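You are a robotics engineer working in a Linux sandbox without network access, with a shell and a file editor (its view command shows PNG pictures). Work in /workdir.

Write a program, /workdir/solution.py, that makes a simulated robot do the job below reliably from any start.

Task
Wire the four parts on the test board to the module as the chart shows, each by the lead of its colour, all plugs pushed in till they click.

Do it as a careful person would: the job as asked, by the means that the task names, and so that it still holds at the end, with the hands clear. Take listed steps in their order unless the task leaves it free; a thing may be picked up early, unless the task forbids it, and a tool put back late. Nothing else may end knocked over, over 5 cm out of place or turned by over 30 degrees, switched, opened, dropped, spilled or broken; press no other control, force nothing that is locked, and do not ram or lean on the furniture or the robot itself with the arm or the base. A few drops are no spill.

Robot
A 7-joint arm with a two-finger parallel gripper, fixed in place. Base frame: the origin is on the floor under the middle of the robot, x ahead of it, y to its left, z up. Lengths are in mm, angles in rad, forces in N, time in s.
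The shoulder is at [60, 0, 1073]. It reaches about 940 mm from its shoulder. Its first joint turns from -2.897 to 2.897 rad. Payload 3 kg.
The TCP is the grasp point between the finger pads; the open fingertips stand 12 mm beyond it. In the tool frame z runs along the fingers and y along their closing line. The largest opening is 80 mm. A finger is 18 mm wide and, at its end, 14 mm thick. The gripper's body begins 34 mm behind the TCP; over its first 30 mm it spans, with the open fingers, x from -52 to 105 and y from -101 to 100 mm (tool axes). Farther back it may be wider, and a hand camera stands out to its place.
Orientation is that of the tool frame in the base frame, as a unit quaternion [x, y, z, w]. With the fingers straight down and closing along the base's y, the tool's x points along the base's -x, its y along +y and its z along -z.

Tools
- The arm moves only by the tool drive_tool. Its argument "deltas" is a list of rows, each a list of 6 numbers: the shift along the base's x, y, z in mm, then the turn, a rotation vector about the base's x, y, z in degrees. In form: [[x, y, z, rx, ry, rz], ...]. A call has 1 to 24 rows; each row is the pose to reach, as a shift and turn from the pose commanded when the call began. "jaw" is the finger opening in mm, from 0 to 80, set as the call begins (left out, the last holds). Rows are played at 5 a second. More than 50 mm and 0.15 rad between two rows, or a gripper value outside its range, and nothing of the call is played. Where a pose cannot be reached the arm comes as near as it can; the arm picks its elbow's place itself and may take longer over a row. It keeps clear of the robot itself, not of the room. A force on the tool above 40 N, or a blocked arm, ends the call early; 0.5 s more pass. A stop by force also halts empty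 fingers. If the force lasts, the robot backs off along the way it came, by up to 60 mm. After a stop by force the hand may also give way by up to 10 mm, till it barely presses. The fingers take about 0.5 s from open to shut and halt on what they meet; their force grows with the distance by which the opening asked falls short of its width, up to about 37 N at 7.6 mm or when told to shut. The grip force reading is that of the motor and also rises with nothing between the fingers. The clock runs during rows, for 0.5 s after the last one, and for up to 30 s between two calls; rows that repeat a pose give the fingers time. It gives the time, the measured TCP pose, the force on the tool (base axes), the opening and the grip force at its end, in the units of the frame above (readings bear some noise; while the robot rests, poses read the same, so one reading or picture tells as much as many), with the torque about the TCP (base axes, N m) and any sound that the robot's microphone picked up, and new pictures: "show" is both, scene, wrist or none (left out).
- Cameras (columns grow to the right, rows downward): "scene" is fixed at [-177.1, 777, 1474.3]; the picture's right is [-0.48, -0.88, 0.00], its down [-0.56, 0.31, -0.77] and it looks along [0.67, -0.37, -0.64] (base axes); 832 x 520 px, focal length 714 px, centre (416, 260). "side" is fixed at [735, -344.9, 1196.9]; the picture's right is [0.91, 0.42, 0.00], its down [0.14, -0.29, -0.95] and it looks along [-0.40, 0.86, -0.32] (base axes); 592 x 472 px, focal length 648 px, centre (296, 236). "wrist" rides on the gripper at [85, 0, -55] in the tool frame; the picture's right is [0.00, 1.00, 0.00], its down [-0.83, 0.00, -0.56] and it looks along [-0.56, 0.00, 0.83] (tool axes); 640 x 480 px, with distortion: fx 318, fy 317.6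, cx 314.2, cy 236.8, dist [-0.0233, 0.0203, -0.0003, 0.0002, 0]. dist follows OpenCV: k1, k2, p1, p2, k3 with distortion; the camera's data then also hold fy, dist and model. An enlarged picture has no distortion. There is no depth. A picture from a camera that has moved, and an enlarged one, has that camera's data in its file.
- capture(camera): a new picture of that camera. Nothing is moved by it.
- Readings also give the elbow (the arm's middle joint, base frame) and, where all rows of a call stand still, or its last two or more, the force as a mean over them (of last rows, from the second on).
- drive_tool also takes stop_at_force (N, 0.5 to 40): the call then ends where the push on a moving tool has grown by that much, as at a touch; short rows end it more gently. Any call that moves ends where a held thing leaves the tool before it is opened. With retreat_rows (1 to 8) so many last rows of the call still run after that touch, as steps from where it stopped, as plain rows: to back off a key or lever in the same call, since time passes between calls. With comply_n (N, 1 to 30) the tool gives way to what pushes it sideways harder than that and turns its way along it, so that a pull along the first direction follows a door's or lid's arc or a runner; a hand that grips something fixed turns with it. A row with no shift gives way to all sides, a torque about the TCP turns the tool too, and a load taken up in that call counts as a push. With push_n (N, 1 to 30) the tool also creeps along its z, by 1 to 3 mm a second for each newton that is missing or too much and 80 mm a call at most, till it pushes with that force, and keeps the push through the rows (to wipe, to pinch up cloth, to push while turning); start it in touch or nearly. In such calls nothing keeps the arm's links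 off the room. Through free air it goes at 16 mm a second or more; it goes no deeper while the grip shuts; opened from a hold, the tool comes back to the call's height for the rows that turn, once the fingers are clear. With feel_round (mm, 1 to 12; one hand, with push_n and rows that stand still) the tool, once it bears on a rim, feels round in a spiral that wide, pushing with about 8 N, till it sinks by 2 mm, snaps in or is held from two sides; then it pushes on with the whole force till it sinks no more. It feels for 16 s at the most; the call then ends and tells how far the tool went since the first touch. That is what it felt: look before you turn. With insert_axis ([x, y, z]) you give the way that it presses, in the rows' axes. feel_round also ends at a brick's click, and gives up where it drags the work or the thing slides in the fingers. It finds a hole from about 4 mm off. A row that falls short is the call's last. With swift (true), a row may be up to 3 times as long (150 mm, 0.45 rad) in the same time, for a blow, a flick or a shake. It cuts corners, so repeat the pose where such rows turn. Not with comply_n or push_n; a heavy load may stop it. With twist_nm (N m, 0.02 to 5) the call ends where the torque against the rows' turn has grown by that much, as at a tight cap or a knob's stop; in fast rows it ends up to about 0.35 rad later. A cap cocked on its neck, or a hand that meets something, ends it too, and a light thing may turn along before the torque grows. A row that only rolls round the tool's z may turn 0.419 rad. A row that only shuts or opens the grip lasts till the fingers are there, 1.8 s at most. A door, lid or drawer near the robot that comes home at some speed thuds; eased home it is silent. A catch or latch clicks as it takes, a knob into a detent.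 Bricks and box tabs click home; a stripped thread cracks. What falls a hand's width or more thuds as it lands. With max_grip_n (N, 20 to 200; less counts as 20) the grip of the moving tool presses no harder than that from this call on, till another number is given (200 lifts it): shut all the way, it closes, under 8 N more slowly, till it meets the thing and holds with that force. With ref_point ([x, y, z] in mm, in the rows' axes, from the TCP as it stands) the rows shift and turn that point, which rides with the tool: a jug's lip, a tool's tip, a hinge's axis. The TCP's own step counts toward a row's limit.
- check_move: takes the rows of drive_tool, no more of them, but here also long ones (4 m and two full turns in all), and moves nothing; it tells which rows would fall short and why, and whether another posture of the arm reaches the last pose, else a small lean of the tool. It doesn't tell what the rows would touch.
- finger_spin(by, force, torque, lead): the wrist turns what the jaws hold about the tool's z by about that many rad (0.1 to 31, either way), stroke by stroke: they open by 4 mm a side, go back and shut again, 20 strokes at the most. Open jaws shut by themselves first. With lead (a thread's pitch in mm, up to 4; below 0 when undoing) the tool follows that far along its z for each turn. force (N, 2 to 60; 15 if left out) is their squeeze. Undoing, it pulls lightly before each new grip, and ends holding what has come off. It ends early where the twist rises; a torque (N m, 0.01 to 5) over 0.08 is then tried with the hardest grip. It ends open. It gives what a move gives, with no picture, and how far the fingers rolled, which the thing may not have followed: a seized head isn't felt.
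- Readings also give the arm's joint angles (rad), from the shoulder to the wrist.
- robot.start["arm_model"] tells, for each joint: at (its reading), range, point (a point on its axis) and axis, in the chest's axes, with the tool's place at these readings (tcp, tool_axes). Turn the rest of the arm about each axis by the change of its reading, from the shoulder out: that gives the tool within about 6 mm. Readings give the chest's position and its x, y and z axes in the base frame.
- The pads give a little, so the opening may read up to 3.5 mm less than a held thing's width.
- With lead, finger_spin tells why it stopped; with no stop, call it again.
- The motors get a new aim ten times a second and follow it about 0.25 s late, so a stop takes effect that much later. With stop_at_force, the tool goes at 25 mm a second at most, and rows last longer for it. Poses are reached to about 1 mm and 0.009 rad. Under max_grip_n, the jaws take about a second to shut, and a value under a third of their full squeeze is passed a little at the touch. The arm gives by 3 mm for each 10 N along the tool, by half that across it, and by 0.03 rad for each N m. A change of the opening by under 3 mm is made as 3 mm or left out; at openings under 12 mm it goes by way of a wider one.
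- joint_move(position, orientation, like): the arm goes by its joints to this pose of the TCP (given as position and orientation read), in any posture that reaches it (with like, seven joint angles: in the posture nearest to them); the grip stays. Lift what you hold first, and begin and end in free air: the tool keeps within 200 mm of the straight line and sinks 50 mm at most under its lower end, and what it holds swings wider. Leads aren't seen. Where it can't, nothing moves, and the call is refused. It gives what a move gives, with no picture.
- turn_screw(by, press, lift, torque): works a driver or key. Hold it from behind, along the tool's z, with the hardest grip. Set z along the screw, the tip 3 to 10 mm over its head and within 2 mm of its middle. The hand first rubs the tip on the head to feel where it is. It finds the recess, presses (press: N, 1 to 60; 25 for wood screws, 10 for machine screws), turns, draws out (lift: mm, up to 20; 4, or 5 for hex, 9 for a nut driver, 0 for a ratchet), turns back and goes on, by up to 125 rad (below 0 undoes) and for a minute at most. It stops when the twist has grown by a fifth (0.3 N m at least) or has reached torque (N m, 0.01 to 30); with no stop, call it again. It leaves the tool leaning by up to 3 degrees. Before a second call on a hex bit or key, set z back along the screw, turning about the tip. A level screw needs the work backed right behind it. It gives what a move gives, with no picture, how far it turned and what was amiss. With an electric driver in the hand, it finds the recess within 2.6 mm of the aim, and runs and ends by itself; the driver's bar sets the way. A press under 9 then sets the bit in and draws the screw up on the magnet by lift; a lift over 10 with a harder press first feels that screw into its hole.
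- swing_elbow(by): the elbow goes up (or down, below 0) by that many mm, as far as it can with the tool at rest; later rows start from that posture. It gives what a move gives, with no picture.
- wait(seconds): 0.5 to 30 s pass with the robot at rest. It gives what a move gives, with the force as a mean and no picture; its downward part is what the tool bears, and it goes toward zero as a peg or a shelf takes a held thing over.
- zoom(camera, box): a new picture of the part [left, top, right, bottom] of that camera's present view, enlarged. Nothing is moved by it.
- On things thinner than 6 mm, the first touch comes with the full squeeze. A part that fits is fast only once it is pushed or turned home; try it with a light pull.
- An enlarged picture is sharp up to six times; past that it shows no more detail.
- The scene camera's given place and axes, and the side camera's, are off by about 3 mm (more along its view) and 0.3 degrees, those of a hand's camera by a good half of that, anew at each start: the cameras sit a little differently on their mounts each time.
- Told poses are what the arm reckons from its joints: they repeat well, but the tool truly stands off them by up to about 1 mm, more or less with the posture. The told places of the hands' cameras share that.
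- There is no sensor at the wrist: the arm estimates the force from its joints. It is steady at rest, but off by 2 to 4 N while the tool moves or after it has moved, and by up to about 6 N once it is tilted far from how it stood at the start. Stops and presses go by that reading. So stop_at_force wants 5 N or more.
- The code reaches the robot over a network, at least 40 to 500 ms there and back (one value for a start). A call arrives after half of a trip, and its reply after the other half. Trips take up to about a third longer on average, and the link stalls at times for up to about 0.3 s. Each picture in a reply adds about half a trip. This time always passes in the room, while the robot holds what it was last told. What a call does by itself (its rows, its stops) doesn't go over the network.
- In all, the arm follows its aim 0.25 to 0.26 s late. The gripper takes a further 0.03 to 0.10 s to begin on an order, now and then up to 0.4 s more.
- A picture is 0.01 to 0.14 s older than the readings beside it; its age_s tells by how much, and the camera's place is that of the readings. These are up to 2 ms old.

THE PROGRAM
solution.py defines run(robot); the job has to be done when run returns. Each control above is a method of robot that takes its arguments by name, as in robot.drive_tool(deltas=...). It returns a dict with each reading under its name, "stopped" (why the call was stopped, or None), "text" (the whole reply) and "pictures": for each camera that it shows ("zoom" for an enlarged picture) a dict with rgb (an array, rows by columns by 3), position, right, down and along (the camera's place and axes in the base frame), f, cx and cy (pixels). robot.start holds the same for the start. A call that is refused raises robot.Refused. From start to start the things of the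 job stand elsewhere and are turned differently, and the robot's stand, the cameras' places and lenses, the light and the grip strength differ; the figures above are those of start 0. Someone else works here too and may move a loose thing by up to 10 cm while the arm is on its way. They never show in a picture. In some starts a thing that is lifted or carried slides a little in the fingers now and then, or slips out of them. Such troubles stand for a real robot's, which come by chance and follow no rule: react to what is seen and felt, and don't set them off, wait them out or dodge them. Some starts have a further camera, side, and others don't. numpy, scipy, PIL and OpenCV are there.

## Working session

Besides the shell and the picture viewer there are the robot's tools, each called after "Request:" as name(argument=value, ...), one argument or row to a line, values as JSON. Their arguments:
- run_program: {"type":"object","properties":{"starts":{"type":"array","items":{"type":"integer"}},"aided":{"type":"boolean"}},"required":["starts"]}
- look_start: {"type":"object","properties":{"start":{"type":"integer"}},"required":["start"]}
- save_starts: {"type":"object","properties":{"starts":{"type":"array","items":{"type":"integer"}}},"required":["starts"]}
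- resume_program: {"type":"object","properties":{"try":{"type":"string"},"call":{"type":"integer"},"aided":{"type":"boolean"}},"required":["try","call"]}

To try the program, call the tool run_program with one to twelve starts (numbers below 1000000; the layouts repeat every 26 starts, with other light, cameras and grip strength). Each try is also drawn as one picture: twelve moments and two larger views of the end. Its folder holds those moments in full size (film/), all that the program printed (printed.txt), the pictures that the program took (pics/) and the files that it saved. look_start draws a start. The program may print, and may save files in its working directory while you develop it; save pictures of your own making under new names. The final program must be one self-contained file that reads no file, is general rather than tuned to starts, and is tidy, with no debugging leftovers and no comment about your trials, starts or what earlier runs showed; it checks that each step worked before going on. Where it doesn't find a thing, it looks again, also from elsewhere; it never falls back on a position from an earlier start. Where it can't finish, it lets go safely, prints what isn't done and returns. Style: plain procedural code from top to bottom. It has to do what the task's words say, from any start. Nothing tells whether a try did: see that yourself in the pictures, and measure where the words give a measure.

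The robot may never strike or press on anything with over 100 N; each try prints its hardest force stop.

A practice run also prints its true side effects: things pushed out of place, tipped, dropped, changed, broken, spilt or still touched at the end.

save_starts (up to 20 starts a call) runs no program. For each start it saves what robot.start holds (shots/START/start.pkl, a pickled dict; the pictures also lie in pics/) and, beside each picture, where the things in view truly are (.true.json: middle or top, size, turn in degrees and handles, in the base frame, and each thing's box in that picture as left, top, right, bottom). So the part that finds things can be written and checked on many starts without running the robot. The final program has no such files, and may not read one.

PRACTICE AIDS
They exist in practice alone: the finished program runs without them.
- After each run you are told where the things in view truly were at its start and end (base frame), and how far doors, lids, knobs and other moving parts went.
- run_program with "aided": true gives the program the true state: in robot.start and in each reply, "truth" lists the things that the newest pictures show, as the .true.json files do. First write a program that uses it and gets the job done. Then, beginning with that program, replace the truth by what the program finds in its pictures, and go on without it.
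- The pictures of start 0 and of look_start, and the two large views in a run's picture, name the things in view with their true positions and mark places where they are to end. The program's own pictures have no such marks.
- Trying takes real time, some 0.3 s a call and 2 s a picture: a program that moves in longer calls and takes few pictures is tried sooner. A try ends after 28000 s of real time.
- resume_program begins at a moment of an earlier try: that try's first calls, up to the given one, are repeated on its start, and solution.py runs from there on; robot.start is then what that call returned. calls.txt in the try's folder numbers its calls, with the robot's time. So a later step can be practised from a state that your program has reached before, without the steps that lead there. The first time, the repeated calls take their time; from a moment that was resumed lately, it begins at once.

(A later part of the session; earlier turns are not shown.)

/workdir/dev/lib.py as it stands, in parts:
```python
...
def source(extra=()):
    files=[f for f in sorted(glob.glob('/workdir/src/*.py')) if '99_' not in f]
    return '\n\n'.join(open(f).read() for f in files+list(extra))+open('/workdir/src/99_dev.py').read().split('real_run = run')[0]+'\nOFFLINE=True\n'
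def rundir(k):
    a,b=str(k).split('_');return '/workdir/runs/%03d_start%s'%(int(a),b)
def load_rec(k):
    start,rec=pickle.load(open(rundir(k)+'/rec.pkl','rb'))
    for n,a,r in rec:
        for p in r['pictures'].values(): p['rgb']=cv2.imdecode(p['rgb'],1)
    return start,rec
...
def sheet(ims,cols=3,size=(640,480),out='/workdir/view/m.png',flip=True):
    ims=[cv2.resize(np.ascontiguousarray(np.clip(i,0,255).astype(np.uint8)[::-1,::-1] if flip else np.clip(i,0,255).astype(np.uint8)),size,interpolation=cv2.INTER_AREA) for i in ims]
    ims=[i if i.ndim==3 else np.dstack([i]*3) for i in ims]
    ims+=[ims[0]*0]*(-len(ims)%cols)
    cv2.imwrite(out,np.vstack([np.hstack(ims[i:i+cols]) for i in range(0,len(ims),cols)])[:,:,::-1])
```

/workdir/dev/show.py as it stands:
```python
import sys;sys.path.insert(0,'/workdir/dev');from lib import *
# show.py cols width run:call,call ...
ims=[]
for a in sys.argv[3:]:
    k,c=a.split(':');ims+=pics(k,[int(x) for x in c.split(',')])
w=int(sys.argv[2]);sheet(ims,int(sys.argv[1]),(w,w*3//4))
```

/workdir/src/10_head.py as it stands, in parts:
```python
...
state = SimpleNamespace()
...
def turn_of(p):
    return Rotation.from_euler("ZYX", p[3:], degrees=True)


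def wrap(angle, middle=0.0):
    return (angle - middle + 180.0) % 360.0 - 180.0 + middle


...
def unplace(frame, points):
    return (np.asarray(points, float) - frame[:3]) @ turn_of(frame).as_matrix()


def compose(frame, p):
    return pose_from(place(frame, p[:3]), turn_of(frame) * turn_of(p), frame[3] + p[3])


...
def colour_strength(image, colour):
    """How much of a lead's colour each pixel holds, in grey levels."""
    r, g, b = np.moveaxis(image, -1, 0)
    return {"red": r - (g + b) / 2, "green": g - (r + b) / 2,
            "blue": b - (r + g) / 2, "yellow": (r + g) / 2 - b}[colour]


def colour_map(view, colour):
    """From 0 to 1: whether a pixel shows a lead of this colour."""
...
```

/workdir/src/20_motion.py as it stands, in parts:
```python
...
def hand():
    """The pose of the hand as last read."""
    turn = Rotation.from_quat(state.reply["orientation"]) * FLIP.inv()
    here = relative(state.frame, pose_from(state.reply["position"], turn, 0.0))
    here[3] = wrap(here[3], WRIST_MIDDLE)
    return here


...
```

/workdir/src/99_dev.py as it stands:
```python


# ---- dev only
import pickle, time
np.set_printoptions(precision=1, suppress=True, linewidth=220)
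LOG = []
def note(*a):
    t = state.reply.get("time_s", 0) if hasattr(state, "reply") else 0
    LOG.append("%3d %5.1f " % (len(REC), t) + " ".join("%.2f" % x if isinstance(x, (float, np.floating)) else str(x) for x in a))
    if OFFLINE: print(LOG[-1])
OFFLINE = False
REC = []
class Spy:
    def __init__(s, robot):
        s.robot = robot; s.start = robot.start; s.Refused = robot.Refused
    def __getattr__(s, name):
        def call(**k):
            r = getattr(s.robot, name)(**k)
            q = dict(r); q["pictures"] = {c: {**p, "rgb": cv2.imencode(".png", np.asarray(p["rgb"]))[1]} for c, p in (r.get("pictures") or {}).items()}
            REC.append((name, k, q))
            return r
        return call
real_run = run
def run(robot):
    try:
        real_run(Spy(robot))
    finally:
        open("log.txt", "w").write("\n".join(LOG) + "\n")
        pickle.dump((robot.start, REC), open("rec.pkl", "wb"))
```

```bash
cd /workdir; grep -v -e "  fit" -e "    plan" -e check runs/009_start0/log.txt | cut -c1-190 | sed -n 1,75p
```

```text
  0   0.0 board [492.  550.  740.   45.5] 0.80
  1   4.6    play 12 {'jaw': 80.0} -> [-119.8    0.3  379.8   -0.1  -29.9    0.2] F [-1.4 -0.9  0.7] gap 80.00 None None
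  3   7.2    play 8 {'jaw': 80.0} -> [-119.9   -0.8  300.2    0.2   19.8   -0.1] F [0.2 1.6 1.1] gap 80.00 None None
  4   7.2 camera shift [-1.8 -0.1  1. ] -1.08 -1.20 0.47
  5   9.5    play 7 {'jaw': 80.0} -> [-15.3   0.4 104.3  -0.2   0.3   0.1] F [-0.1  1.7  1.8] gap 80.00 None None
  6   9.5 sockets [479.6 551.7 740.1  45.    0.    0. ] 0.04
  7  12.1    play 7 {'jaw': 80.0} -> [-15.1 205.1 105.4   0.1  -0.2   0.2] F [-1.7  2.   0.1] gap 80.00 None None
  8  12.1 sockets [479.6 551.6 740.1  45.2   0.    0. ] 0.16
  9  15.5    play 12 {'jaw': 80.0} -> [ -14.8 -205.3  105.6   -0.     0.1   -0.3] F [-0.2 -0.1  0. ] gap 80.00 None None
 10  15.5 sockets [479.5 551.5 740.   45.    0.    0. ] 0.39
 11  18.5    play 10 {'jaw': 80.0} -> [-120.1    0.7  379.8   -0.3  -30.2    0.2] F [-0.7  0.4  2.9] gap 80.00 None None
 13  21.1    play 8 {} -> [-120.2   -0.9  299.4   -0.    19.7    0.1] F [0.8 0.8 0.5] gap 80.00 None None
 14  21.1 likeness [98. 97. 97. 97.] [70. 81. 75. 79.] [0 1 2 3]
 14  21.1 likeness [86. 88. 91. 88.] [50. 44. 47. 50.] [2 0 3 1]
 15  23.4    play 2 {'jaw': 80.0} -> [-119.3    0.3  300.4   -0.    20.1   -0.1] F [0.8 1.3 0.3] gap 80.00 None None
 16  23.4 loose yellow [(array([-251.5,   40.1,    7. , -105. ]), 1.0), (array([-202.8,   28.5,    7. , -112.5]), 1.0)]
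 16  23.4 loose red [(array([-126.2,    9.4,    7. ,  -75. ]), 1.0), (array([-79.1,  22.5,   7. , -75. ]), 1.0)]
 16  23.4 loose green [(array([-148.2, -107.3,    7. ,   82.5]), 1.0), (array([ -98.3, -112.7,    7. ,   82.5]), 1.0)]
 16  23.4 loose blue [(array([-269. , -103.9,    7. ,  120. ]), 1.0), (array([-226.2,  -80.1,    7. ,  120. ]), 1.0), (array([  31.4, -142.6,   22. , -157.5]), 0.7), (array([ 53.5, 273.2,  2
 17  27.3    play 12 {'jaw': 60.0} -> [-12.3 -16.4 106.9 -74.7  -0.    0.4] F [-2.2  0.6  0.5] gap 60.00 None None
 19  29.0    play 4 {'jaw': 60.0} -> [-79.9  25.3  66.9 -74.7   0.1  -0.1] F [-0.9  0.4 -0.5] gap 60.00 None None
 20  29.0 plug red [-77.5  21.2   7.  -76.5   0.3   0.8] for 255.00
 21  29.0 grip [-80.7  20.4  19.4 -76.5   0.3  14.8] 24.10 [  0.    0.  -12.8   0.    0.    0. ]
 22  31.6    play 4 {'jaw': 24.1} -> [-87.1  18.5  46.3 -76.7   0.7  14.7] F [-1.1  0.4  2.6] gap 24.00 None None
 23  33.8    play 8 {'stop_at_force': 9} -> [-80.3  20.7  20.  -76.6   0.2  14.6] F [-1.7  0.6  1.8] gap 24.00 None None
 24  35.3    play 3 {'jaw': 0.0} -> [-80.5  20.8  20.9 -76.6   0.2  14.7] F [-1.3  0.8  3.9] gap 15.50 None None
 25  36.9    play 5 {} -> [-88.3  18.6  73.6 -76.5  -0.3   0.2] F [-0.2  0.1 -0.4] gap 15.20 None None
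 26  40.4    play 13 {} -> [-39.5 254.2  54.9  -0.4   0.3  -0. ] F [-1.8  0.6 -0.1] gap 15.10 None None
 27  40.4   held [  0.    0.  -12.8   0.    0.    0. ] -> [ -1.   -0.3 -13.9   0.2   1.9  -3.3] 0.74
 27  40.4   held [  0.    0.  -12.8   0.   20.    0. ] -> [  0.1   0.1 -11.7   0.1  18.9  -0.8] 0.42
 27  40.4   held [  0.    0.  -12.8   0.  -20.    0. ] -> [  0.4  -0.6 -15.8   0.4 -20.9  -0.9] 0.46
 27  40.4   held [  0.    0.  -16.8   0.    0.    0. ] -> [ -0.3  -0.2 -14.6   0.1   1.3  -3.1] 0.67
 27  40.4   held [  0.    0.  -16.8   0.   20.    0. ] -> [ -1.   -0.  -16.5   0.2  19.3  -0.9] 0.29
 27  40.4   held [  0.    0.  -16.8   0.  -20.    0. ] -> [  0.9  -0.7 -17.4   0.8 -27.   -0.6] 0.49
 27  40.4   held [  5.    0.  -12.8   0.    0.    0. ] -> [  5.2   0.  -12.5   0.   -1.   -0.1] 0.29
 27  40.4   held [  5.    0.  -12.8   0.   20.    0. ] -> [  3.5   0.  -13.1   0.1  21.4  -0.4] 0.53
 27  40.4   held [  5.    0.  -12.8   0.  -20.    0. ] -> [  5.    0.  -12.8   0.  -19.9  -0. ] 0.00
 27  40.4   held [  5.    0.  -16.8   0.    0.    0. ] -> [  3.9  -0.  -17.2   0.2   1.3  -0.9] 0.54
 27  40.4   held [  5.    0.  -16.8   0.   20.    0. ] -> [  4.8  -0.  -14.9   0.1  17.3  -0.5] 0.47
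 27  40.4   held [  5.    0.  -16.8   0.  -20.    0. ] -> [  3.5  -0.  -18.8   0.  -26.4  -0.1] 0.42
 27  40.4   held [ -5.    0.  -12.8   0.    0.    0. ] -> [ -3.1  -0.3 -12.8   0.1   1.2  -1.9] 0.54
 27  40.4   held [ -5.    0.  -12.8   0.   20.    0. ] -> [ -5.2  -0.2 -15.    0.3  17.4  -0.3] 0.27
 27  40.4   held [ -5.    0.  -12.8   0.  -20.    0. ] -> [ -6.9   0.1 -12.4   0.7 -24.5  -0.1] 0.52
 27  40.4   held [ -5.    0.  -16.8   0.    0.    0. ] -> [ -6.5  -0.2 -17.3   0.3  -2.3   0.2] 0.25
 27  40.4   held [ -5.    0.  -16.8   0.   20.    0. ] -> [ -6.1   0.  -16.9   0.2  17.4  -0.6] 0.39
 27  40.4   held [ -5.    0.  -16.8   0.  -20.    0. ] -> [ -5.6  -0.2 -16.6   0.8 -15.8   0.1] 0.36
 27  40.4 aim [ -1.   -0.3 -13.9   0.2   1.9  -3.3] socket [ 0.  -0.2 -0.6]
 28  42.2    play 2 {} -> [-24.5 254.9  55.2   0.1  -2.1   3.1] F [0.2 1.3 0.2] gap 15.10 None None
 29  43.3    play 2 {} -> [-25.3 254.6  55.5  -0.4  -1.9   3.5] F [0.1 1.4 0.8] gap 15.10 None None
 30  45.3    play 7 {'stop_at_force': 7} -> [-20.7 254.6  55.8  -0.3  -1.9   3.4] F [-3.2  0.9  0.7] gap 14.90 stopped in row 7: the force on the tool changed by as much as was asked; the co
 30  45.3 entered: short 8.23 push 3.32 off [0.3 0.5 0.  0.  0.1]
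 31  46.6    play 3 {} -> [-37.9 254.   55.4  -0.4  -1.6   3.4] F [0.7 1.3 1.4] gap 14.90 None None
 32  46.6   held [ -1.   -0.3 -13.9   0.2   1.9  -3.3] -> [ -0.2  -0.3 -14.1   0.    0.6  -5.9] 0.96
 32  46.6 aim [ -0.2  -0.3 -14.1   0.    0.6  -5.9] socket [ 0.  -0.2 -0.2]
 33  48.0    play 2 {} -> [-25.8 253.4  55.7   0.   -0.8   5.8] F [-1.1  0.2  1. ] gap 14.90 None None
 34  49.0    play 2 {} -> [-25.2 254.8  56.7   0.   -0.8   5.8] F [-0.3  0.4  0. ] gap 14.90 None None
 35  50.1    play 2 {} -> [-26.  253.3  55.2  -0.3  -0.4   6. ] F [-0.4  0.2  1.2] gap 14.90 None None
 36  52.3    play 7 {'stop_at_force': 7} -> [-20.5 253.1  55.   -0.2  -0.4   6. ] F [-2.9 -0.9  0.8] gap 14.80 stopped in row 7: the force on the tool changed by as much as was asked; the co
 36  52.3 entered: short 7.59 push 2.55 off [-0.5 -0.9 -0.1  0.2  0.2]
 37  53.6    play 3 {} -> [-38.4 254.1  56.8  -0.3  -0.4   6. ] F [ 1.1 -0.7  0.4] gap 14.80 None None
 38  53.6   held [ -0.2  -0.3 -14.1   0.    0.6  -5.9] -> [ -0.1  -0.3 -14.4  -0.2  -3.   -2. ] 0.96
 38  53.6 aim [ -0.1  -0.3 -14.4  -0.2  -3.   -2. ] socket [ 0.  -0.3 -0.1]
 39  55.0    play 2 {} -> [-24.7 254.5  56.9   0.5   2.8   1.8] F [-0.6 -0.1 -0.2] gap 14.80 None None
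 40  57.2    play 7 {'stop_at_force': 7} -> [-19.2 254.6  56.7   0.5   2.8   1.8] F [-3.7  1.3 -1.2] gap 14.80 stopped in row 7: the force on the tool changed by as much as was asked; the co
 40  57.2 entered: short 7.10 push 3.11 off [ 0.1 -0.4  0.2 -0.1 -0.2]
 41  58.5    play 3 {} -> [-37.6 254.6  57.1   0.5   2.9   2.3] F [-0.2  0.8  1.7] gap 14.80 None None
 42  58.5   held [ -0.1  -0.3 -14.4  -0.2  -3.   -2. ] -> [ -0.4  -0.4 -14.9  -0.2  -1.7  -1.7] 0.98
 42  58.5 aim [ -0.4  -0.4 -14.9  -0.2  -1.7  -1.7] socket [ 0.  -0.4 -0.3]
 43  59.8    play 2 {} -> [-24.7 254.4  55.2  -0.1   1.8   1.6] F [-0.6 -0.6 -0.1] gap 14.80 None None
 44  60.9    play 2 {} -> [-24.5 254.4  56.3   0.4   1.8   1.6] F [-0.1 -0.3 -0.3] gap 14.80 None None
 45  62.0    play 2 {} -> [-25.2 255.1  55.4   0.1   1.6   1.5] F [ 0.4 -0.3 -0.1] gap 14.80 None None
 46  63.6    play 7 {'stop_at_force': 7} -> [-21.5 254.8  55.9   0.1   1.4   1.6] F [-0.5 -0.8  0.4] gap 14.80 stopped in row 5: the force on the tool changed by as much as was asked; the co
 46  63.6 entered: short 9.34 push 0.92 off [ 0.3  0.1 -0.1 -0.3 -0.1]
 47  64.8    play 3 {} -> [-38.5 254.8  56.8   0.1   1.6   1.6] F [ 0.5 -0.6  0.6] gap 14.80 None None
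 48  64.8   held [ -0.4  -0.4 -14.9  -0.2  -1.7  -1.7] -> [ -0.   -0.4 -14.8  -0.2  -2.4  -1.5] 0.93
```

```bash
cd /workdir && for s in 3 4; do grep -e " plug " -e entered -e pushed -e TROUBLE -e " aim " runs/009_start$s/log.txt | cut -c1-130 | head -42; echo; done; grep -B3 -A1 pushed runs/009_start3/log.txt | cut -c1-220 | head -12; cat runs/005_start0/printed.txt | cut -c1-200 | sed -n 5,24p
```

```text
 20  29.4 plug red [-70.2 119.    6.9 -79.5   0.3   0. ] for 255.00
 27  40.8 aim [ -2.4  -0.3 -13.4  -0.   -3.9  -2.1] socket [ 0.  -0.   0.1]
 31  46.3 entered: short 8.41 push 3.32 off [ 0.3 -0.5 -0.1 -0.  -0. ]
 33  47.6 aim [ -2.4  -0.3 -13.7  -0.1  -4.   -2.4] socket [ 0.  -0.1 -0.1]
 37  53.5 entered: short 6.98 push 0.85 off [ 0.2  0.1 -0.   0.3  0.4]
 39  54.8 aim [ -2.6  -0.2 -13.8  -0.2  -3.7  -2.5] socket [ 0.   0.1 -0.2]
 43  60.2 entered: short 8.62 push 0.49 off [-0.  -0.6 -0.   0.1 -0.1]
 45  61.5 aim [ -2.9  -0.4 -13.1   0.1   1.1  -1.6] socket [ 0.  -0.2 -0.1]
 49  67.7 entered: short 5.71 push -1.56 off [-0.1  0.4 -0.   0.   0.1]
 50  70.2 pushed: short -0.52 clicked True
 59  83.2 plug red [-119.5  110.5    6.5  -84.7    0.2   -0.8] for 21.00
 66  94.5 aim [ 2.8  0.  -8.4 -0.1  0.5  0.5] socket [ 0.   0.  -0.2]
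 70 100.5 entered: short 6.39 push 3.75 off [-0.1 -0.4  0.1  0.2 -0.1]
 72 101.8 aim [ 2.8 -0.1 -7.6 -0.1  0.5  0.6] socket [ 0.  -0.1 -0. ]
 76 107.8 entered: short 6.54 push 2.83 off [ 0.5 -0.1 -0.1 -0.2  0. ]
 78 109.1 aim [ 2.7  0.  -8.4 -0.1  0.7  0.5] socket [ 0.   0.1 -0.4]
 82 114.7 entered: short 8.39 push 0.78 off [ 0.1 -0.3 -0.1  0.2 -0.1]
 84 116.0 aim [ 2.  -0.  -7.6 -0.1  2.3  0.5] socket [ 0.  0. -0.]
 88 121.4 entered: short 8.95 push 1.34 off [-0.1  0.4 -0.2 -0.3 -0.1]
 90 122.7 aim [ 2.2  0.2 -7.8 -0.3  1.4  0.4] socket [ 0.   0.1 -0.2]
 93 126.8 entered: short 8.95 push 1.20 off [-0.5  0.4 -0.4  0.3 -0.1]
104 142.7 plug red [-117.8   20.6    7.2  -48.5    0.6   -0.1] for 21.00
111 152.9 aim [ 2.9  0.  -8.2 -0.1 -1.4  0.5] socket [ 0.  -0.1 -0.1]
115 159.0 entered: short 6.61 push -0.14 off [0.1 0.  0.  0.5 0.3]
117 160.3 aim [ 3.1 -0.1 -5.6  0.  14.9  0.6] socket [ 0.   0.1 -0.1]
121 166.5 entered: short 7.67 push -0.42 off [ 0.4 -0.4  0.1  0.1 -0. ]
123 167.8 aim [ 2.7 -0.1 -5.6 -0.  15.2  0.5] socket None
127 173.3 entered: short 8.37 push 3.32 off [ 0.1 -0.6  0.   0.1  0.1]
129 174.6 aim [ 2.2 -0.  -8.1 -0.1 -1.2  0.3] socket None
133 180.8 entered: short 7.44 push 1.63 off [0.1 0.9 0.2 0.2 0.3]
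135 182.3 aim [ 2.1 -0.4 -7.7  0.3 -1.3  0.5] socket [ 0.  -0.2 -0.1]
145 197.5 plug red [-150.6   -3.8    6.8  -48.8    0.6    0.9] for 21.00
152 207.8 aim [ 1.8 -0.1 -9.4 -0.4 -2.1  0.2] socket [ 0.  -0.  -0.2]
155 211.7 entered: short 9.64 push 0.85 off [ 0.4  0.6 -0.2  0.3 -0.2]
157 213.0 aim [  2.9  -0.  -10.   -0.5  -2.2  -0.1] socket [ 0.   0.  -0.2]
160 217.7 entered: short 6.96 push 2.55 off [-0.1 -0.3 -0.4 -0.1  0.1]
162 219.0 aim [  2.1  -0.  -10.3  -0.5  -2.1  -0.1] socket [ 0.  -0.2 -0.3]
166 224.9 entered: short 7.24 push 1.56 off [ 0.1 -0.8  0.1  0.1  0.1]
168 226.2 aim [  2.5   0.1 -10.   -0.3  -2.1  -0.1] socket [ 0.  -0.  -0.1]
170 229.8 entered: short 7.05 push 2.26 off [ 0.3  0.6 -0.1 -0.3 -0.2]
172 231.1 aim [  2.9   0.1 -10.1  -0.2  -2.1  -0.1] socket [ 0.  -0.1 -0.2]
176 236.9 entered: short 7.08 push 2.62 off [-0.4 -0.4 -0.1 -0.3 -0.1]

 20  26.8 plug red [-85.8  81.6   7.4 -96.4   0.5  -0.4] for 255.00
 27  37.8 aim [ -2.7  -0.6 -13.8   1.4   0.8  -3.7] socket [ 0.  -0.1  0.2]
 29  41.1 entered: short 6.63 push 2.19 off [ 0.5 -0.2  0.3 -0.1  0.3]
 31  42.3 aim [ -3.3  -0.7 -13.5   1.1   1.   -4.6] socket [ 0.  -0.1  0.2]
 33  45.6 entered: short 6.61 push 2.19 off [ 0.5 -0.3 -0.1  0.2  0. ]
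 35  46.8 aim [ -2.7  -0.6 -13.3   0.5   1.   -4.6] socket [ 0.  -0.   0.6]
 39  52.2 entered: short 6.42 push 2.69 off [-0.2 -0.7 -0.2 -0.2  0.1]
 41  53.3 aim [ -3.3  -0.8 -13.8   0.2   2.5  -4. ] socket [ 0.  -0.2  0. ]
 43  56.0 entered: short 8.80 push 0.57 off [0.4 0.4 0.1 0.  0.1]
 45  57.2 aim [ -3.1  -0.6 -13.7   0.1   2.5  -3.8] socket [ 0.  -0.1  0.1]
 49  62.3 entered: short 7.18 push 2.47 off [ 0.  -0.5 -0.  -0.2 -0.3]
 60  78.8 plug green [-94.1 -70.7   7.3  98.   -0.1   0.3] for -255.00
 67  89.7 aim [  2.2   0.1 -13.1  -0.3   1.    1.8] socket [ 0.  -0.1  0.2]
 71  94.7 entered: short 7.82 push 3.11 off [-0.3  0.6  0.1 -0.1 -0.2]
 73  95.9 aim [  3.1  -0.  -13.8   0.2   1.5   2.4] socket [ 0.  -0.   0.3]
 77 101.3 entered: short 6.51 push 1.13 off [-0.1 -0.3  0.1  0.2 -0.1]
 79 102.5 aim [  3.1  -0.  -13.8   0.2   1.3   2.4] socket [ 0.  -0.1  0.2]
 83 107.8 entered: short 6.31 push 1.84 off [ 0.1 -0.8  0.1 -0.  -0.1]
 85 109.0 aim [  3.   -0.  -13.9   0.3   1.5   2.1] socket [ 0.  -0.  -0.1]
 89 113.8 entered: short 8.69 push -0.99 off [ 0.6  0.7 -0.4  0.4 -0.3]
 91 115.0 aim [  2.8  -0.1 -13.8   0.3   1.3   2.1] socket [0.  0.2 0.1]
 93 118.2 entered: short 7.39 push 2.90 off [-0.3 -0.2  0.1 -0.1  0.3]
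104 133.7 plug green [-118.  -268.9   11.   -28.6   10.    -8.8] for -255.00
111 144.9 aim [  2.8  -0.  -14.   -0.2   0.4   0.4] socket [ 0.  -0.3  0.3]
115 150.3 entered: short 6.68 push 1.06 off [ 0.1  0.1 -0.2  0.3  0.3]
117 151.4 aim [  2.7  -0.3 -13.9   0.    0.7   0.5] socket [ 0.  -0.   0.3]
121 156.8 entered: short 6.41 push 1.34 off [-0.1  0.1  0.   0.2 -0.1]
123 158.1 aim [  2.8  -0.5 -14.    0.1   0.9   0.5] socket [ 0.  -0.1  0.6]
127 163.1 entered: short 7.12 push 0.57 off [ 0.6 -0.   0.1  0.4  0.4]
129 164.3 aim [  2.8  -0.5 -14.4   0.1   3.2   0.5] socket [ 0.  -0.2  0.2]
131 167.1 entered: short 8.11 push -0.42 off [-0.5  0.2  0.1  0.  -0.1]
133 168.3 aim [  2.5  -0.4 -14.2   0.    2.4   0.3] socket [ 0.  -0.   0.3]
137 173.7 entered: short 7.08 push 1.27 off [ 0.   0.1  0.   0.4 -0.5]
148 188.8 plug green [-123.7 -130.1    8.7   60.     0.4   89.9] for -255.00
148 188.8 TROUBLE green the plug lies on its side
155 197.7 plug green [-123.4 -130.     8.7   60.3    1.6   89.6] for -255.00
155 197.7 TROUBLE green the plug lies on its side
162 206.5 plug green [-123.6 -129.9    7.9   60.3    0.1  -89.6] for -255.00
162 206.5 TROUBLE green the plug lies on its side
170 219.2 TROUBLE blue the blue plug is not where it was seen
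179 236.6 TROUBLE blue the blue plug is not where it was seen
188 254.2 TROUBLE blue the blue plug is not where it was seen

 49  67.7    play 7 {'stop_at_force': 7} -> [-16.1 254.8  54.8  -0.1  -1.1   1.7] F [ 0.4  0.2 -0.2] gap 14.80 stopped in row 7: the force on the tool changed by as much as was asked; the commanded pose now lies on the r
 49  67.7 entered: short 5.71 push -1.56 off [-0.1  0.4 -0.   0.   0.1]
 50  70.2    play 9 {'stop_at_force': 26} -> [ -9.8 254.9  55.   -0.2  -0.8   1.5] F [-12.2  -3.    4. ] gap 14.80 None snap
 50  70.2 pushed: short -0.52 clicked True
 51  71.2    play 2 {} -> [-10.  254.9  54.9  -0.1  -1.1   1.7] F [-4.  -1.8  1.2] gap 14.80 None None
--
287 383.9    play 7 {'stop_at_force': 7} -> [-21.5  21.   49.1   0.4  -0.1  -0.1] F [-0.4 -0.1 -1.2] gap 15.20 stopped in row 7: the force on the tool changed by as much as was asked; the commanded pose now lies on the r
287 383.9 entered: short 5.23 push -0.42 off [ 0.1 -0.4  0.3 -0.1 -0.1]
288 386.4    play 9 {'stop_at_force': 26} -> [-16.8  20.5  49.1   0.4   0.3  -0.1] F [-11.4   1.5   0.2] gap 15.20 None snap
288 386.4 pushed: short 0.49 clicked True
289 387.6    play 2 {} -> [-16.9  20.6  49.    0.4   0.1  -0.2] F [-5.7  1.1 -1.8] gap 15.20 None None
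[-126.1    9.2  754. ] -77.0 err [-0.1  0.1  0. ] [ 0.2  0.1 -0. ] F [-1.1  1.4  1.8] gap 34.3 0.1 None {}
[-126.1    9.2  754. ] -77.0 err [-0.1  0.   0.8] [ 0.2 -0.  -0. ] F [-1.5  1.6  3.9] gap 15.2 37.3 None {}
[-126.1    9.2  800. ] -77.0 err [-0.1 -0.3 -0.4] [ 0.2 -0.  -0. ] F [-1.5 -0.8 -0.9] gap 15.2 37.3 None {}
    red [([-77.0, 20.0, 747.0], -77.0, 90, [740.0, 754.0]), ([-126.0, 9.0, 792.0], -77.0, 90, [785.0, 800.0])]
[-130.   21.  800.] 0 err [-0.  -0.4 -0.1] [ 0.1 -0.  -0.1] F [-1.7 -0.7 -0.6] gap 15.2 37.2 None {}
    red [([-77.0, 20.0, 747.0], -77.0, 90, [740.0, 754.0]), ([-130.0, 21.0, 792.0], 0.0, 90, [785.0, 800.0])]
[-42.   21.  788.5] 0 err [ 0.2 -0.1  0.1] [ 0.1 -0.  -0.1] F [0.1 0.6 0.1] gap 15.2 36.7 None {}
    red [([-77.0, 20.0, 747.0], -77.0, 90, [740.0, 754.0]), ([-42.0, 20.0, 781.0], 0.0, 90, [774.0, 788.0])]
[-36.   21.  788.5] 0 err [ 0.1  0.4 -0.7] [ 0.1 -0.  -0.1] F [-2.1 -0.6  1.2] gap 15.2 37.2 None {}
[-30.   21.  788.5] 0 err [-0.6 -0.1 -0.4] [ 0.1 -0.  -0.1] F [-1.2  0.8  1.7] gap 15.2 36.9 None {}
[-26.   21.  788.5] 0 err [ 0.2  0.4 -0.3] [ 0.1 -0.  -0.1] F [-1.1 -0.3  1.8] gap 15.2 36.9 None {}
[-24.   21.  788.5] 0 err [ 0.5  0.1 -0.2] [ 0.1 -0.  -0.1] F [-0.5  0.6  1. ] gap 15.2 37.2 None {}
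[-22.   21.  788.5] 0 err [-0.1  0.4 -0.2] [ 0.1 -0.  -0.1] F [-1.2  0.1  0.3] gap 15.2 37.4 None {}
[-20.   21.  788.5] 0 err [-0.3  0.   0.8] [ 0.1 -0.  -0.1] F [-4.   0.6  2.5] gap 15.2 36.8 None {}
[-18.   21.  788.5] 0 err [-1.2  0.1  0.9] [ 0.1 -0.  -0.1] F [-6.   1.1  2.5] gap 15.2 36.6 None {}
[-16.   21.  788.5] 0 err [-2.9  0.   0.9] [ 0.   0.1 -0.1] F [-10.    0.9   3.7] gap 15.2 37.0 None {}
[-14.   21.  788.5] 0 err [-2.9  0.1  0.8] [ 0.   0.1 -0.1] F [-11.4  -0.1   4.3] gap 15.1 37.0 None {}
[-12.   21.  788.5] 0 err [-4.3  0.4  0.8] [-0.   0.3 -0.1] F [-15.5  -0.9   5.9] gap 15.1 37.4 None {}
[-10.   21.  788.5] 0 err [-2.3  0.1  0.8] [ 0.   0.1 -0.1] F [-8.5  1.   4.3] gap 15.1 36.8 None {'heard': 'snap'}
[ -8.   21.  788.5] 0 err [-3.7  0.1  0.8] [-0.   0.3 -0.1] F [-13.3   0.    6.2] gap 15.1 37.1 None {}
```

```bash
cd /workdir && grep -h "stopped in" runs/009_start0/log.txt | head -1 | cut -c100-; grep -e TROUBLE -e "loose blue" runs/009_start4/log.txt | cut -c1-330 | sed -n '9,14p'; grep -h TROUBLE runs/009_start*/log.txt | cut -c11- | sort | uniq -c; grep -h " plug [a-z]* \[" runs/009_start*/log.txt | cut -c1-80 | awk '{print}' | sed -n 1,60p | cut -c16- | paste - - ; tail -8 runs/009_start3/log.txt | cut -c1-250; python3 dev/show.py 4 480 9_0:27,32,38,42 9_4:144,146,147,165
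```

```text
] gap 14.90 stopped in row 7: the force on the tool changed by as much as was asked; the commanded pose now lies on the row's line, as far along as the tool got None
162 206.5 TROUBLE green the plug lies on its side
165 210.8 loose blue [(array([  39.3, -149.8,   22. , -180. ]), 0.91), (array([  51.4,  252.4,   22. , -180. ]), 0.85)]
170 219.2 TROUBLE blue the blue plug is not where it was seen
174 228.6 loose blue [(array([  40.4, -149.3,   22. , -180. ]), 0.9), (array([ 53.7, 252.4,  22. , 172.5]), 0.85)]
179 236.6 TROUBLE blue the blue plug is not where it was seen
183 245.8 loose blue [(array([  39.9, -149.6,   22. , -180. ]), 0.9), (array([  51.2,  252.5,   22. , -180. ]), 0.84)]
      6 TROUBLE blue a place was out of reach
      3 TROUBLE blue the blue plug is not where it was seen
     15 TROUBLE green the plug lies on its side
      4 TROUBLE red the plug lies on its side
red [-77.5  21.2   7.  -76.5   0.3   0.8] for 255.00	green [ -99.  -112.8    7.2   80.2    0.9   -0.5] for -255.00
green [-123.4 -252.8    8.4  -22.5    2.1  -89.2] for -255.00	green [-123.6 -252.7    8.4  -22.5    3.1   89.7] for -255.00
green [-123.7 -252.6    9.   -22.9    3.8   89.7] for -255.00	yellow [-202.1   28.5    6.7 -104.9    1.     1.1] for 63.00
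yellow [-116.9  126.     6.8   15.4    0.8    0.1] for 63.00	yellow [-120.3   75.5    6.8   -6.6    0.6   -1.8] for 63.00
yellow [-120.9  127.8    7.    12.5    0.7   -0.1] for 63.00	yellow [-121.2   78.     7.1   -3.9    0.8   -1. ] for 63.00
yellow [-120.1  124.8    7.3    8.3    1.    -2.3] for 63.00	yellow [-120.9   75.9    7.4   -3.     0.9    0.7] for 63.00
yellow [-116.1  -43.8    7.   -49.3    1.4   -0.7] for 63.00	red [-123.6  256.5    6.9   26.5    0.4    0.4] for 255.00
yellow [-126.8  166.9   10.2    5.4    0.4   22.2] for 63.00	yellow [-124.7   87.     8.5  -31.8   -0.2   17. ] for 63.00
yellow [-122.2  -39.6    9.2  -52.9   -0.1   16.1] for 63.00	red [-70.2 119.    6.9 -79.5   0.3   0. ] for 255.00
red [-119.5  110.5    6.5  -84.7    0.2   -0.8] for 21.00	red [-117.8   20.6    7.2  -48.5    0.6   -0.1] for 21.00
red [-150.6   -3.8    6.8  -48.8    0.6    0.9] for 21.00	red [-119.9   41.5    7.1  -10.6    0.1    3.2] for 21.00
red [-142.    -0.     6.9  -38.3    0.4    1.8] for 21.00	red [-121.5   47.6    7.3   -7.4    0.3    2.6] for 21.00
green [-82.3 -50.    6.8  87.4   0.7  -0.3] for -255.00	green [-121.9 -266.    12.   -13.3   17.9  -13.9] for -255.00
green [-155.4 -215.7   10.3   -5.8    0.1  -56.1] for -255.00	green [-155.4 -215.7   10.4   -5.7    0.4  -57. ] for -255.00
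green [-155.4 -215.6   10.2   -5.7   -0.1  -56.9] for -255.00	green [-155.5 -215.8    9.9   -6.    -1.6  -56.5] for -255.00
green [-155.2 -215.6   10.4   -5.6   -0.1  -56.5] for -255.00	green [-155.4 -215.9   10.1   -5.8   -0.8  -56.7] for -255.00
red [-85.8  81.6   7.4 -96.4   0.5  -0.4] for 255.00	green [-94.1 -70.7   7.3  98.   -0.1   0.3] for -255.00
green [-118.  -268.9   11.   -28.6   10.    -8.8] for -255.00	green [-123.7 -130.1    8.7   60.     0.4   89.9] for -255.00
green [-123.4 -130.     8.7   60.3    1.6   89.6] for -255.00	green [-123.6 -129.9    7.9   60.3    0.1  -89.6] for -255.00
yellow [-139.6   11.3    7.1 -101.8    0.7    0.8] for 63.00	yellow [-118.1  -37.7    7.3  -64.8    0.5    0.1] for 63.00
yellow [-197.     8.1    7.1 -113.2    0.8    0.5] for -155.00	yellow [-114.2  -55.6   12.3   21.4   27.7    0.8] for -155.00
red [-126.     8.8    9.3  -75.     0.6  -80.5] for 21.00	green [-123.6 -130.1    8.6   60.3    1.7   89.6] for -255.00
green [-123.6 -130.     8.4   60.2    0.2  -89.9] for -255.00	green [-123.5 -130.     8.3   60.1    1.1   89.3] for -255.00
red [-125.9    9.     8.9  -75.2   -0.2  -80.7] for 21.00	red [-126.     8.8    9.8  -75.3    0.5  -80.3] for 21.00
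red [-125.9    9.     9.7  -74.9    1.7  -81. ] for 21.00	
442 611.0   fit [-156.7 -215.     7.    -7.5    0.    90. ] -> [-154.8 -213.1    0.8   -6.    -0.7   90.1] 0.41
442 611.0   fit [-156.7 -215.     7.    -7.5    0.    35. ] -> [-155.2 -215.9   10.    -5.7   -0.1   24.2] 0.59
442 611.0   fit [-156.7 -215.     7.    -7.5    0.   -35. ] -> [-155.4 -215.9   10.1   -5.8   -0.8  -56.7] 0.92
442 611.0 plug green [-155.4 -215.9   10.1   -5.8   -0.8  -56.7] for -255.00
442 611.0 TROUBLE green the plug lies on its side
443 612.9    play 3 {} -> [-159.2 -213.6  104.4    0.     0.     0. ] F [-0.4 -2.5 -1.9] gap 59.90 None None
444 615.5    play 10 {'jaw': 80.0} -> [ -6.7 -30.8 296.8  -0.2  12.7  -0.1] F [-1.  -0.6 -0.3] gap 79.90 None None
445 617.4    play 4 {'jaw': 80.0} -> [-120.4   -0.2  300.3    0.4   20.     0.1] F [-0.7 -0.1 -1.2] gap 79.90 None NoneTraceback (most recent call last):
  File "/workdir/dev/show.py", line 5, in <module>
    k,c=a.split(':');ims+=pics(k,[int(x) for x in c.split(',')])
                          ~~~~^^^^^^^^^^^^^^^^^^^^^^^^^^^^^^^^^^
  File "/workdir/dev/lib.py", line 25, in pics
    _,rec=load_rec(k);return [list(rec[c-1][2]['pictures'].values())[0]['rgb'] for c in calls]
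                              ~~~~~~~~~~~~~~~~~~~~~~~~~~~~~~~~~~~~~~^^^
IndexError: list index out of range
```

```bash
cd /workdir && python3 - <<'E'
s=open('dev/lib.py').read()
s=s.replace("_,rec=load_rec(k);return [list(rec[c-1][2]['pictures'].values())[0]['rgb'] for c in calls]","_,rec=load_rec(k);return [list(next(r for _,_,r in rec[c-1::-1] if r['pictures'])['pictures'].values())[0]['rgb'] for c in calls]")
open('dev/lib.py','w').write(s)
E
grep -n "loose red\| plug " runs/009_start4/log.txt | cut -c1-60 | tail -22 | paste - -; python3 dev/show.py 4 480 9_0:27,32,38,42 9_4:144,146,148,165 9_3:55,436,440,442
```

```text
520:283 388.3 plug yellow [-114.2  -55.6   12.3   21.4   27.	557:311 424.1 loose red [(array([-173.6,  194.3,    7. ,  -9
564:315 429.3 plug red [-126.     8.8    9.3  -75.     0.6  	565:315 429.3 TROUBLE red the plug lies on its side
568:318 433.7 loose red [(array([-127.1,   12.9,    7. ,  -7	575:322 438.2 plug green [-123.6 -130.1    8.6   60.3    1.7
576:322 438.2 TROUBLE green the plug lies on its side	579:325 442.3 loose red [(array([-127.3,   13.2,    7. ,  -7
586:329 446.8 plug green [-123.6 -130.     8.4   60.2    0.2	587:329 446.8 TROUBLE green the plug lies on its side
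590:332 450.9 loose red [(array([-128.2,    8.2,    7. ,  -7	597:336 455.3 plug green [-123.5 -130.     8.3   60.1    1.1
598:336 455.3 TROUBLE green the plug lies on its side	601:339 459.4 loose red [(array([-172.1,  196.4,    7. ,  -9
608:343 464.5 plug red [-125.9    9.     8.9  -75.2   -0.2  	609:343 464.5 TROUBLE red the plug lies on its side
612:346 469.0 loose red [(array([-128.1,    7.8,    7. ,  -7	649:350 473.9 plug red [-126.     8.8    9.8  -75.3    0.5  
650:350 473.9 TROUBLE red the plug lies on its side	653:353 480.2 loose red [(array([-171.1,  197.7,    7. ,  -9
660:357 485.2 plug red [-125.9    9.     9.7  -74.9    1.7  	661:357 485.2 TROUBLE red the plug lies on its side
```

View /workdir/view/m.png

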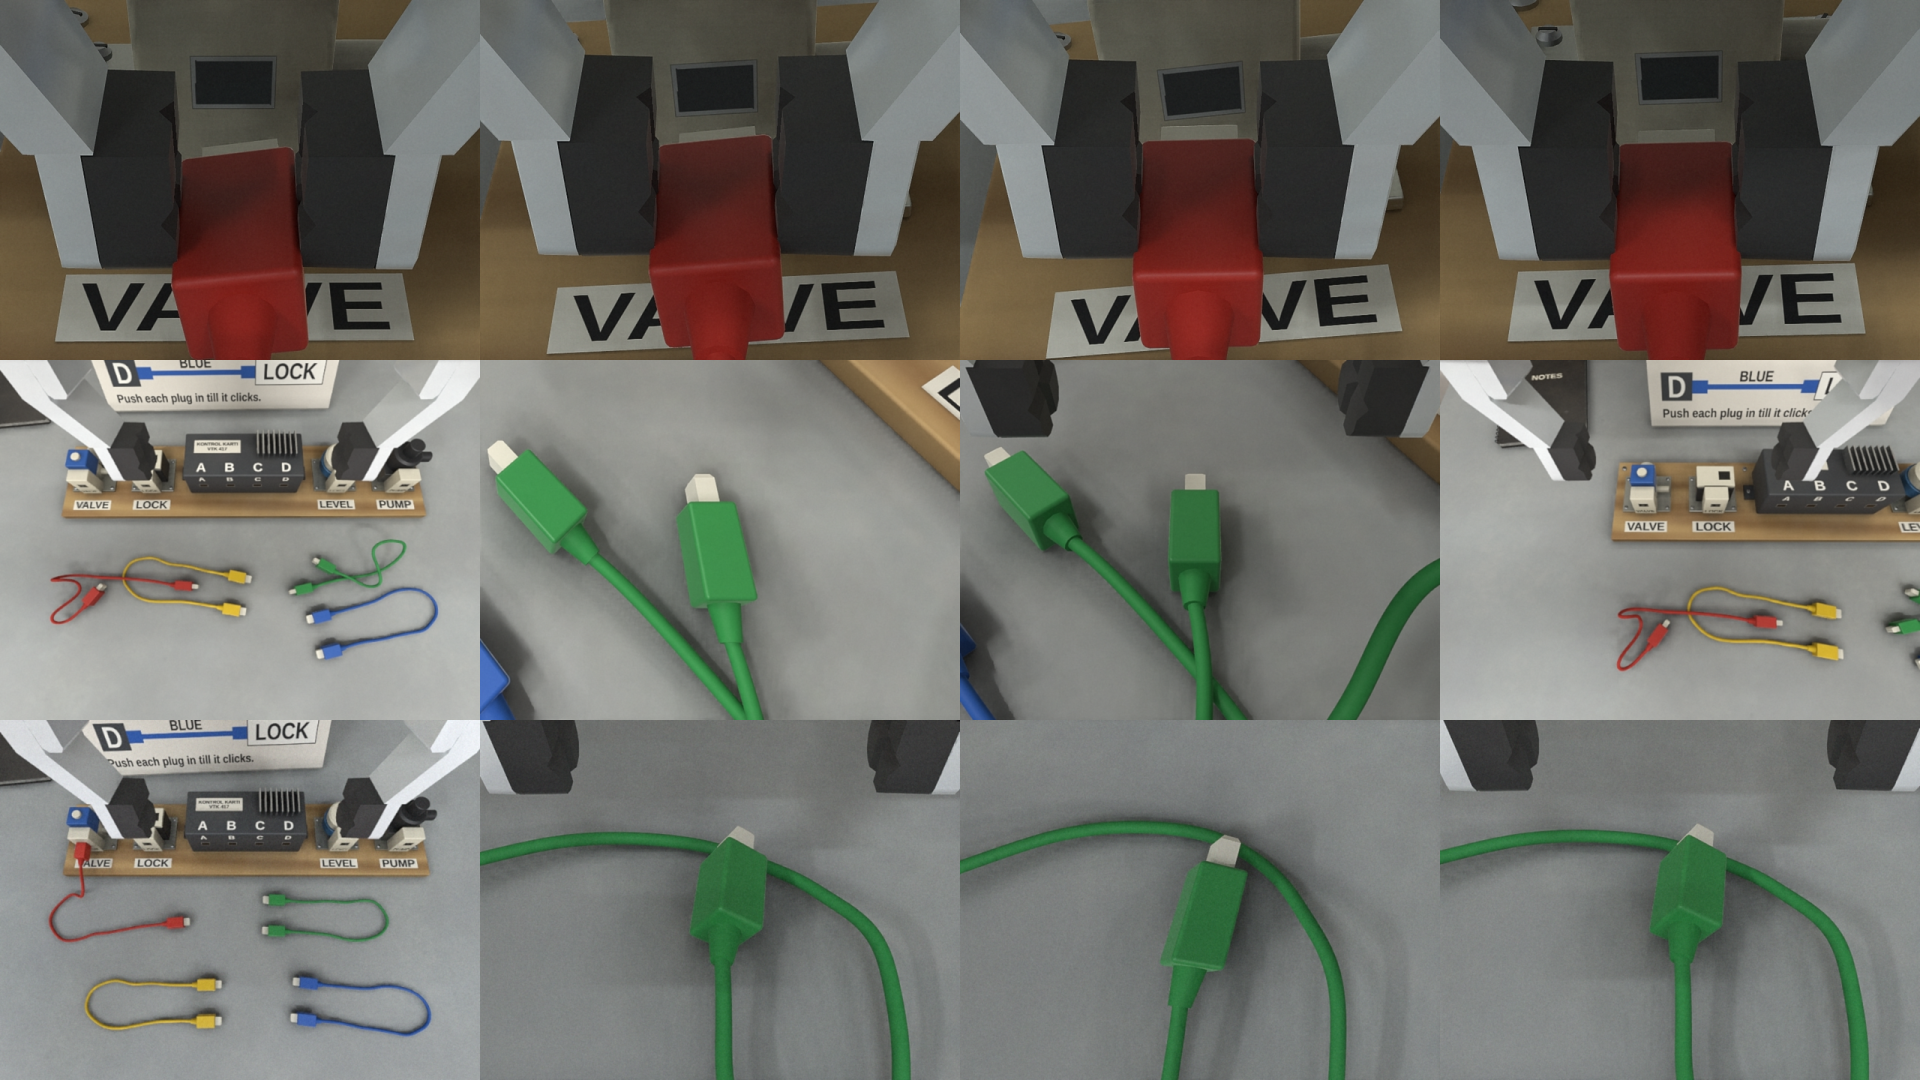

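```bash
cd /workdir && cat >> dev/lib.py <<'E'
import re
def setup(k,G):
    """set G['state'] from run k; returns start, rec, view_at(call)"""
    st=G['state'];start,rec=load_rec(k);L=open(rundir(k)+'/log.txt').read()
    st.reply,st.frame,st.seated,st.failed_grips=start,G['pose'](),set(),[]
    G['mount_camera'](start['pictures']['wrist'])
    st.frame=np.array(re.findall(r'sockets \[(.*?)\]',L)[-1].split(),float)
    st.camera_shift=np.array(re.findall(r'shift \[(.*?)\]',L)[-1].split(),float);st.gains=np.ones(3)
    def view_at(c):
        while not rec[c-1][2]['pictures']: c-=1
        st.reply=next(r for _,_,r in rec[c-1::-1] if 'position' in r)
        return G['hand_view'](list(rec[c-1][2]['pictures'].values())[0])
    v=view_at(4);tab=np.median(G['sample'](v.image,G['project'](v,G['grid'](np.arange(-250,-60,10),np.arange(-250,250,10),[0]))),0);st.gains=tab.mean()/tab
    return start,rec,L,view_at
def draw(G,v,plugs,gain=1.):
    im=np.clip(v.image*gain,0,255).astype(np.uint8).copy()
    for p in plugs:
        for s in ('BODY','NOSE'):
            px=G['project'](v,G['place'](p,G[s]));cv2.polylines(im,[np.int32(px[G['hull_of'](px)]*16)],True,(255,0,255),1,cv2.LINE_AA,4)
    return im
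E
cat > dev/t6.py <<'E'
import sys;sys.path.insert(0,'/workdir/dev');from lib import *
exec(source());OFFLINE=False
np.set_printoptions(precision=2)
D=[];ims=[]
for k,calls in (('9_3',(27,45,66,117)),('9_4',(27,67,111)),('9_0',(27,))):
    start,rec,L,view_at=setup(k,globals())
    for c in [int(m) for m in re.findall(r'^ *(\d+) +\S+ aim',L,re.M)]:
        v=view_at(c);D.append(np.r_[unplace(v.hand,v.eye)-state.lens.eye-state.camera_shift,Rotation.from_matrix(turn_of(v.hand).inv().apply(v.axes).T@state.lens.axes).as_rotvec(degrees=True)])
    for c in calls:
        v=view_at(c);h=np.array(re.search(r'^ *%d +\S+ aim \[(.*?)\]'%c,L,re.M).group(1).split(),float)
        im=draw(globals(),v,[compose(hand(),h)],1.6);ims.append(im[30:390,140:500])
print(np.mean(D,0),np.std(D,0),np.abs(D).max(0));sheet(ims,4,(480,480))
E
python3 dev/t6.py
```

```text
[-0.15 -0.03  0.09  0.   -0.02 -0.02] [0.21 0.22 0.19 0.06 0.05 0.05] [0.63 0.69 0.8  0.19 0.2  0.15]
```

View /workdir/view/m.png

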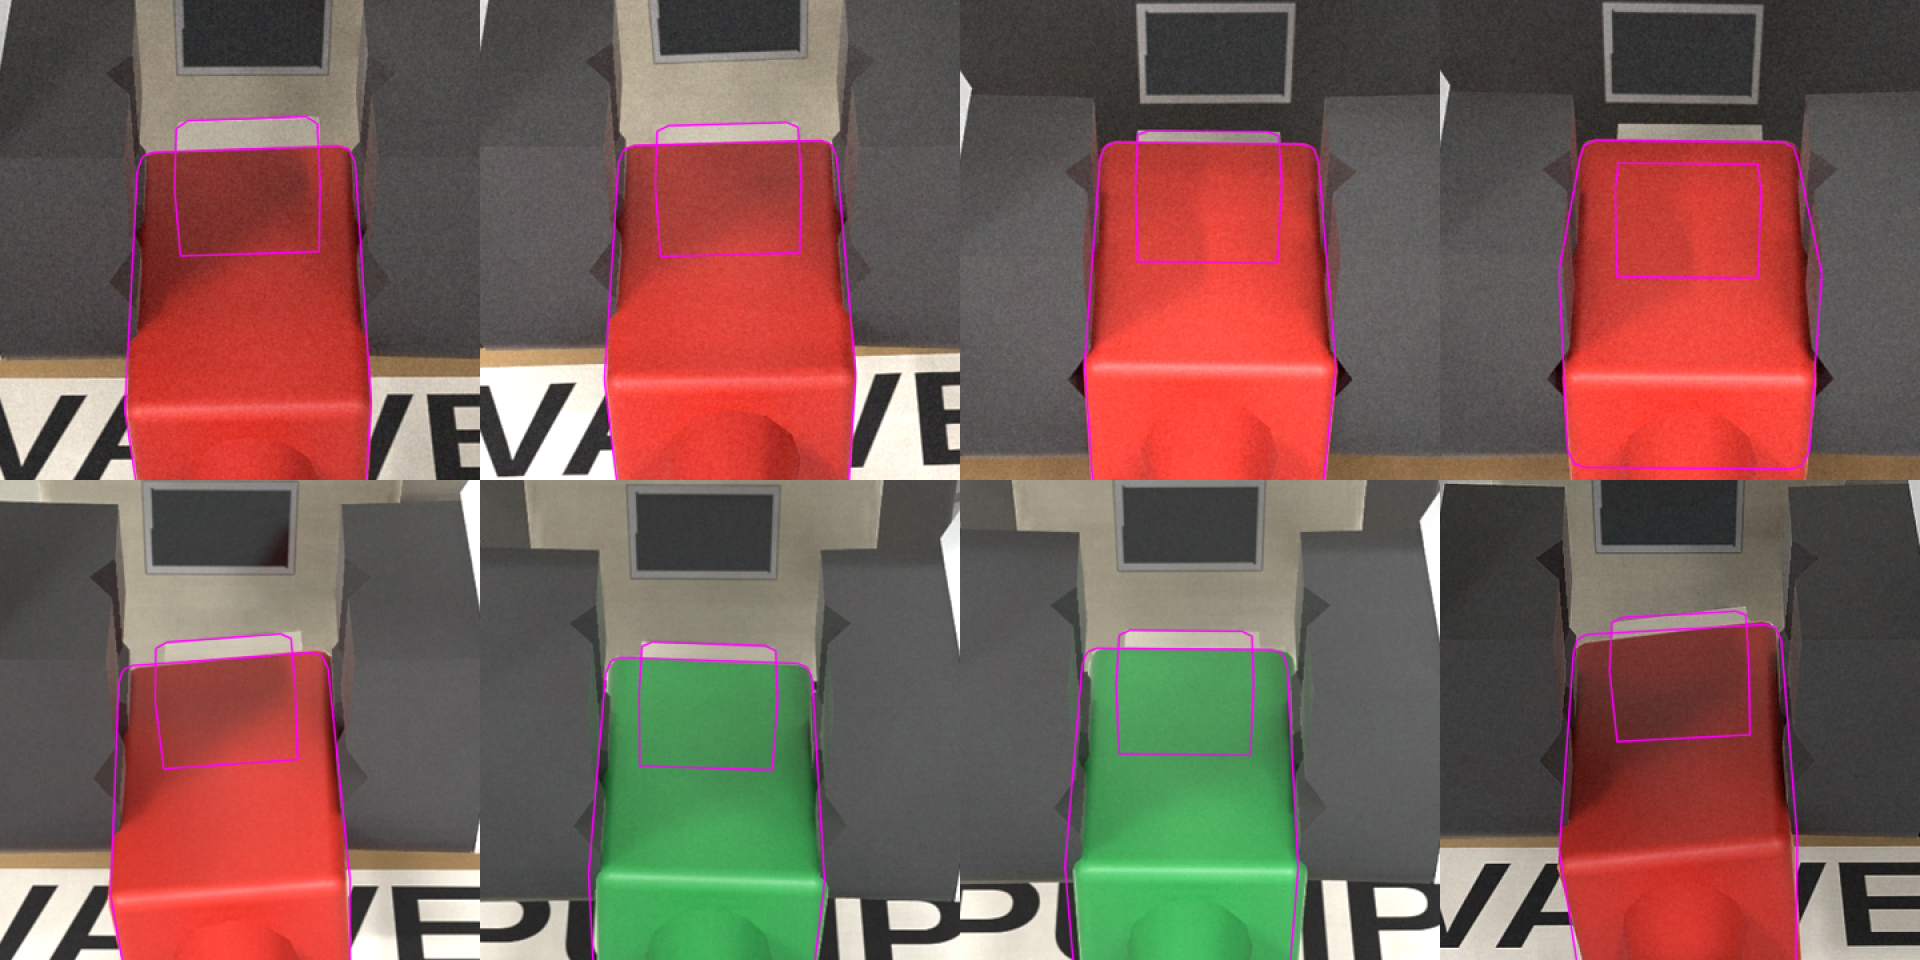

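```bash
cd /workdir && grep "^117" runs/009_start3/log.txt | cut -c1-140; cat > dev/t7.py <<'E'
import sys;sys.path.insert(0,'/workdir/dev');from lib import *
exec(source());OFFLINE=False
ims=[]
for k,c,col in (('9_3',117,'red'),('9_3',27,'red'),('9_4',111,'green')):
    start,rec,L,view_at=setup(k,globals());v=view_at(c)
    hsv=cv2.cvtColor(cv2.GaussianBlur(v.image,(0,0),1)+3,cv2.COLOR_RGB2HSV)
    ims+=[v.image*1.5,np.dstack([colour_map(v,col)*255,np.clip(colour_strength(v.image,col)*2,0,255),colour_map(v,'yellow')*255])]
    print(state.gains,[ (wrap(hsv[r,c_,0]).round(),hsv[r,c_,1].round(2)) for r,c_ in ((40,150),(30,250),(60,280),(150,320))])
sheet(ims,4,(480,360))
E
python3 dev/t7.py
```

```text
117 160.3   held [ 2.9  0.  -8.2 -0.1 -1.4  0.5] -> [ 2.6 -0.1 -8.1 -0.1 -1.3  0.7] 0.83
117 160.3   held [ 2.9  0.  -8.2 -0.1 18.6  0.5] -> [ 3.1 -0.1 -5.6  0.  14.9  0.6] 0.89
117 160.3 aim [ 3.1 -0.1 -5.6  0.  14.9  0.6] socket [ 0.   0.1 -0.1]
[1. 1. 1.] [(np.float32(32.0), np.float32(0.44)), (np.float32(3.0), np.float32(0.73)), (np.float32(3.0), np.float32(0.77)), (np.float32(3.0), np.float32(0.72))]
[1. 1. 1.] [(np.float32(34.0), np.float32(0.11)), (np.float32(3.0), np.float32(0.72)), (np.float32(3.0), np.float32(0.76)), (np.float32(5.0), np.float32(0.73))]
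[1. 1. 1.] [(np.float32(45.0), np.float32(0.06)), (np.float32(133.0), np.float32(0.54)), (np.float32(134.0), np.float32(0.59)), (np.float32(132.0), np.float32(0.52))]
```

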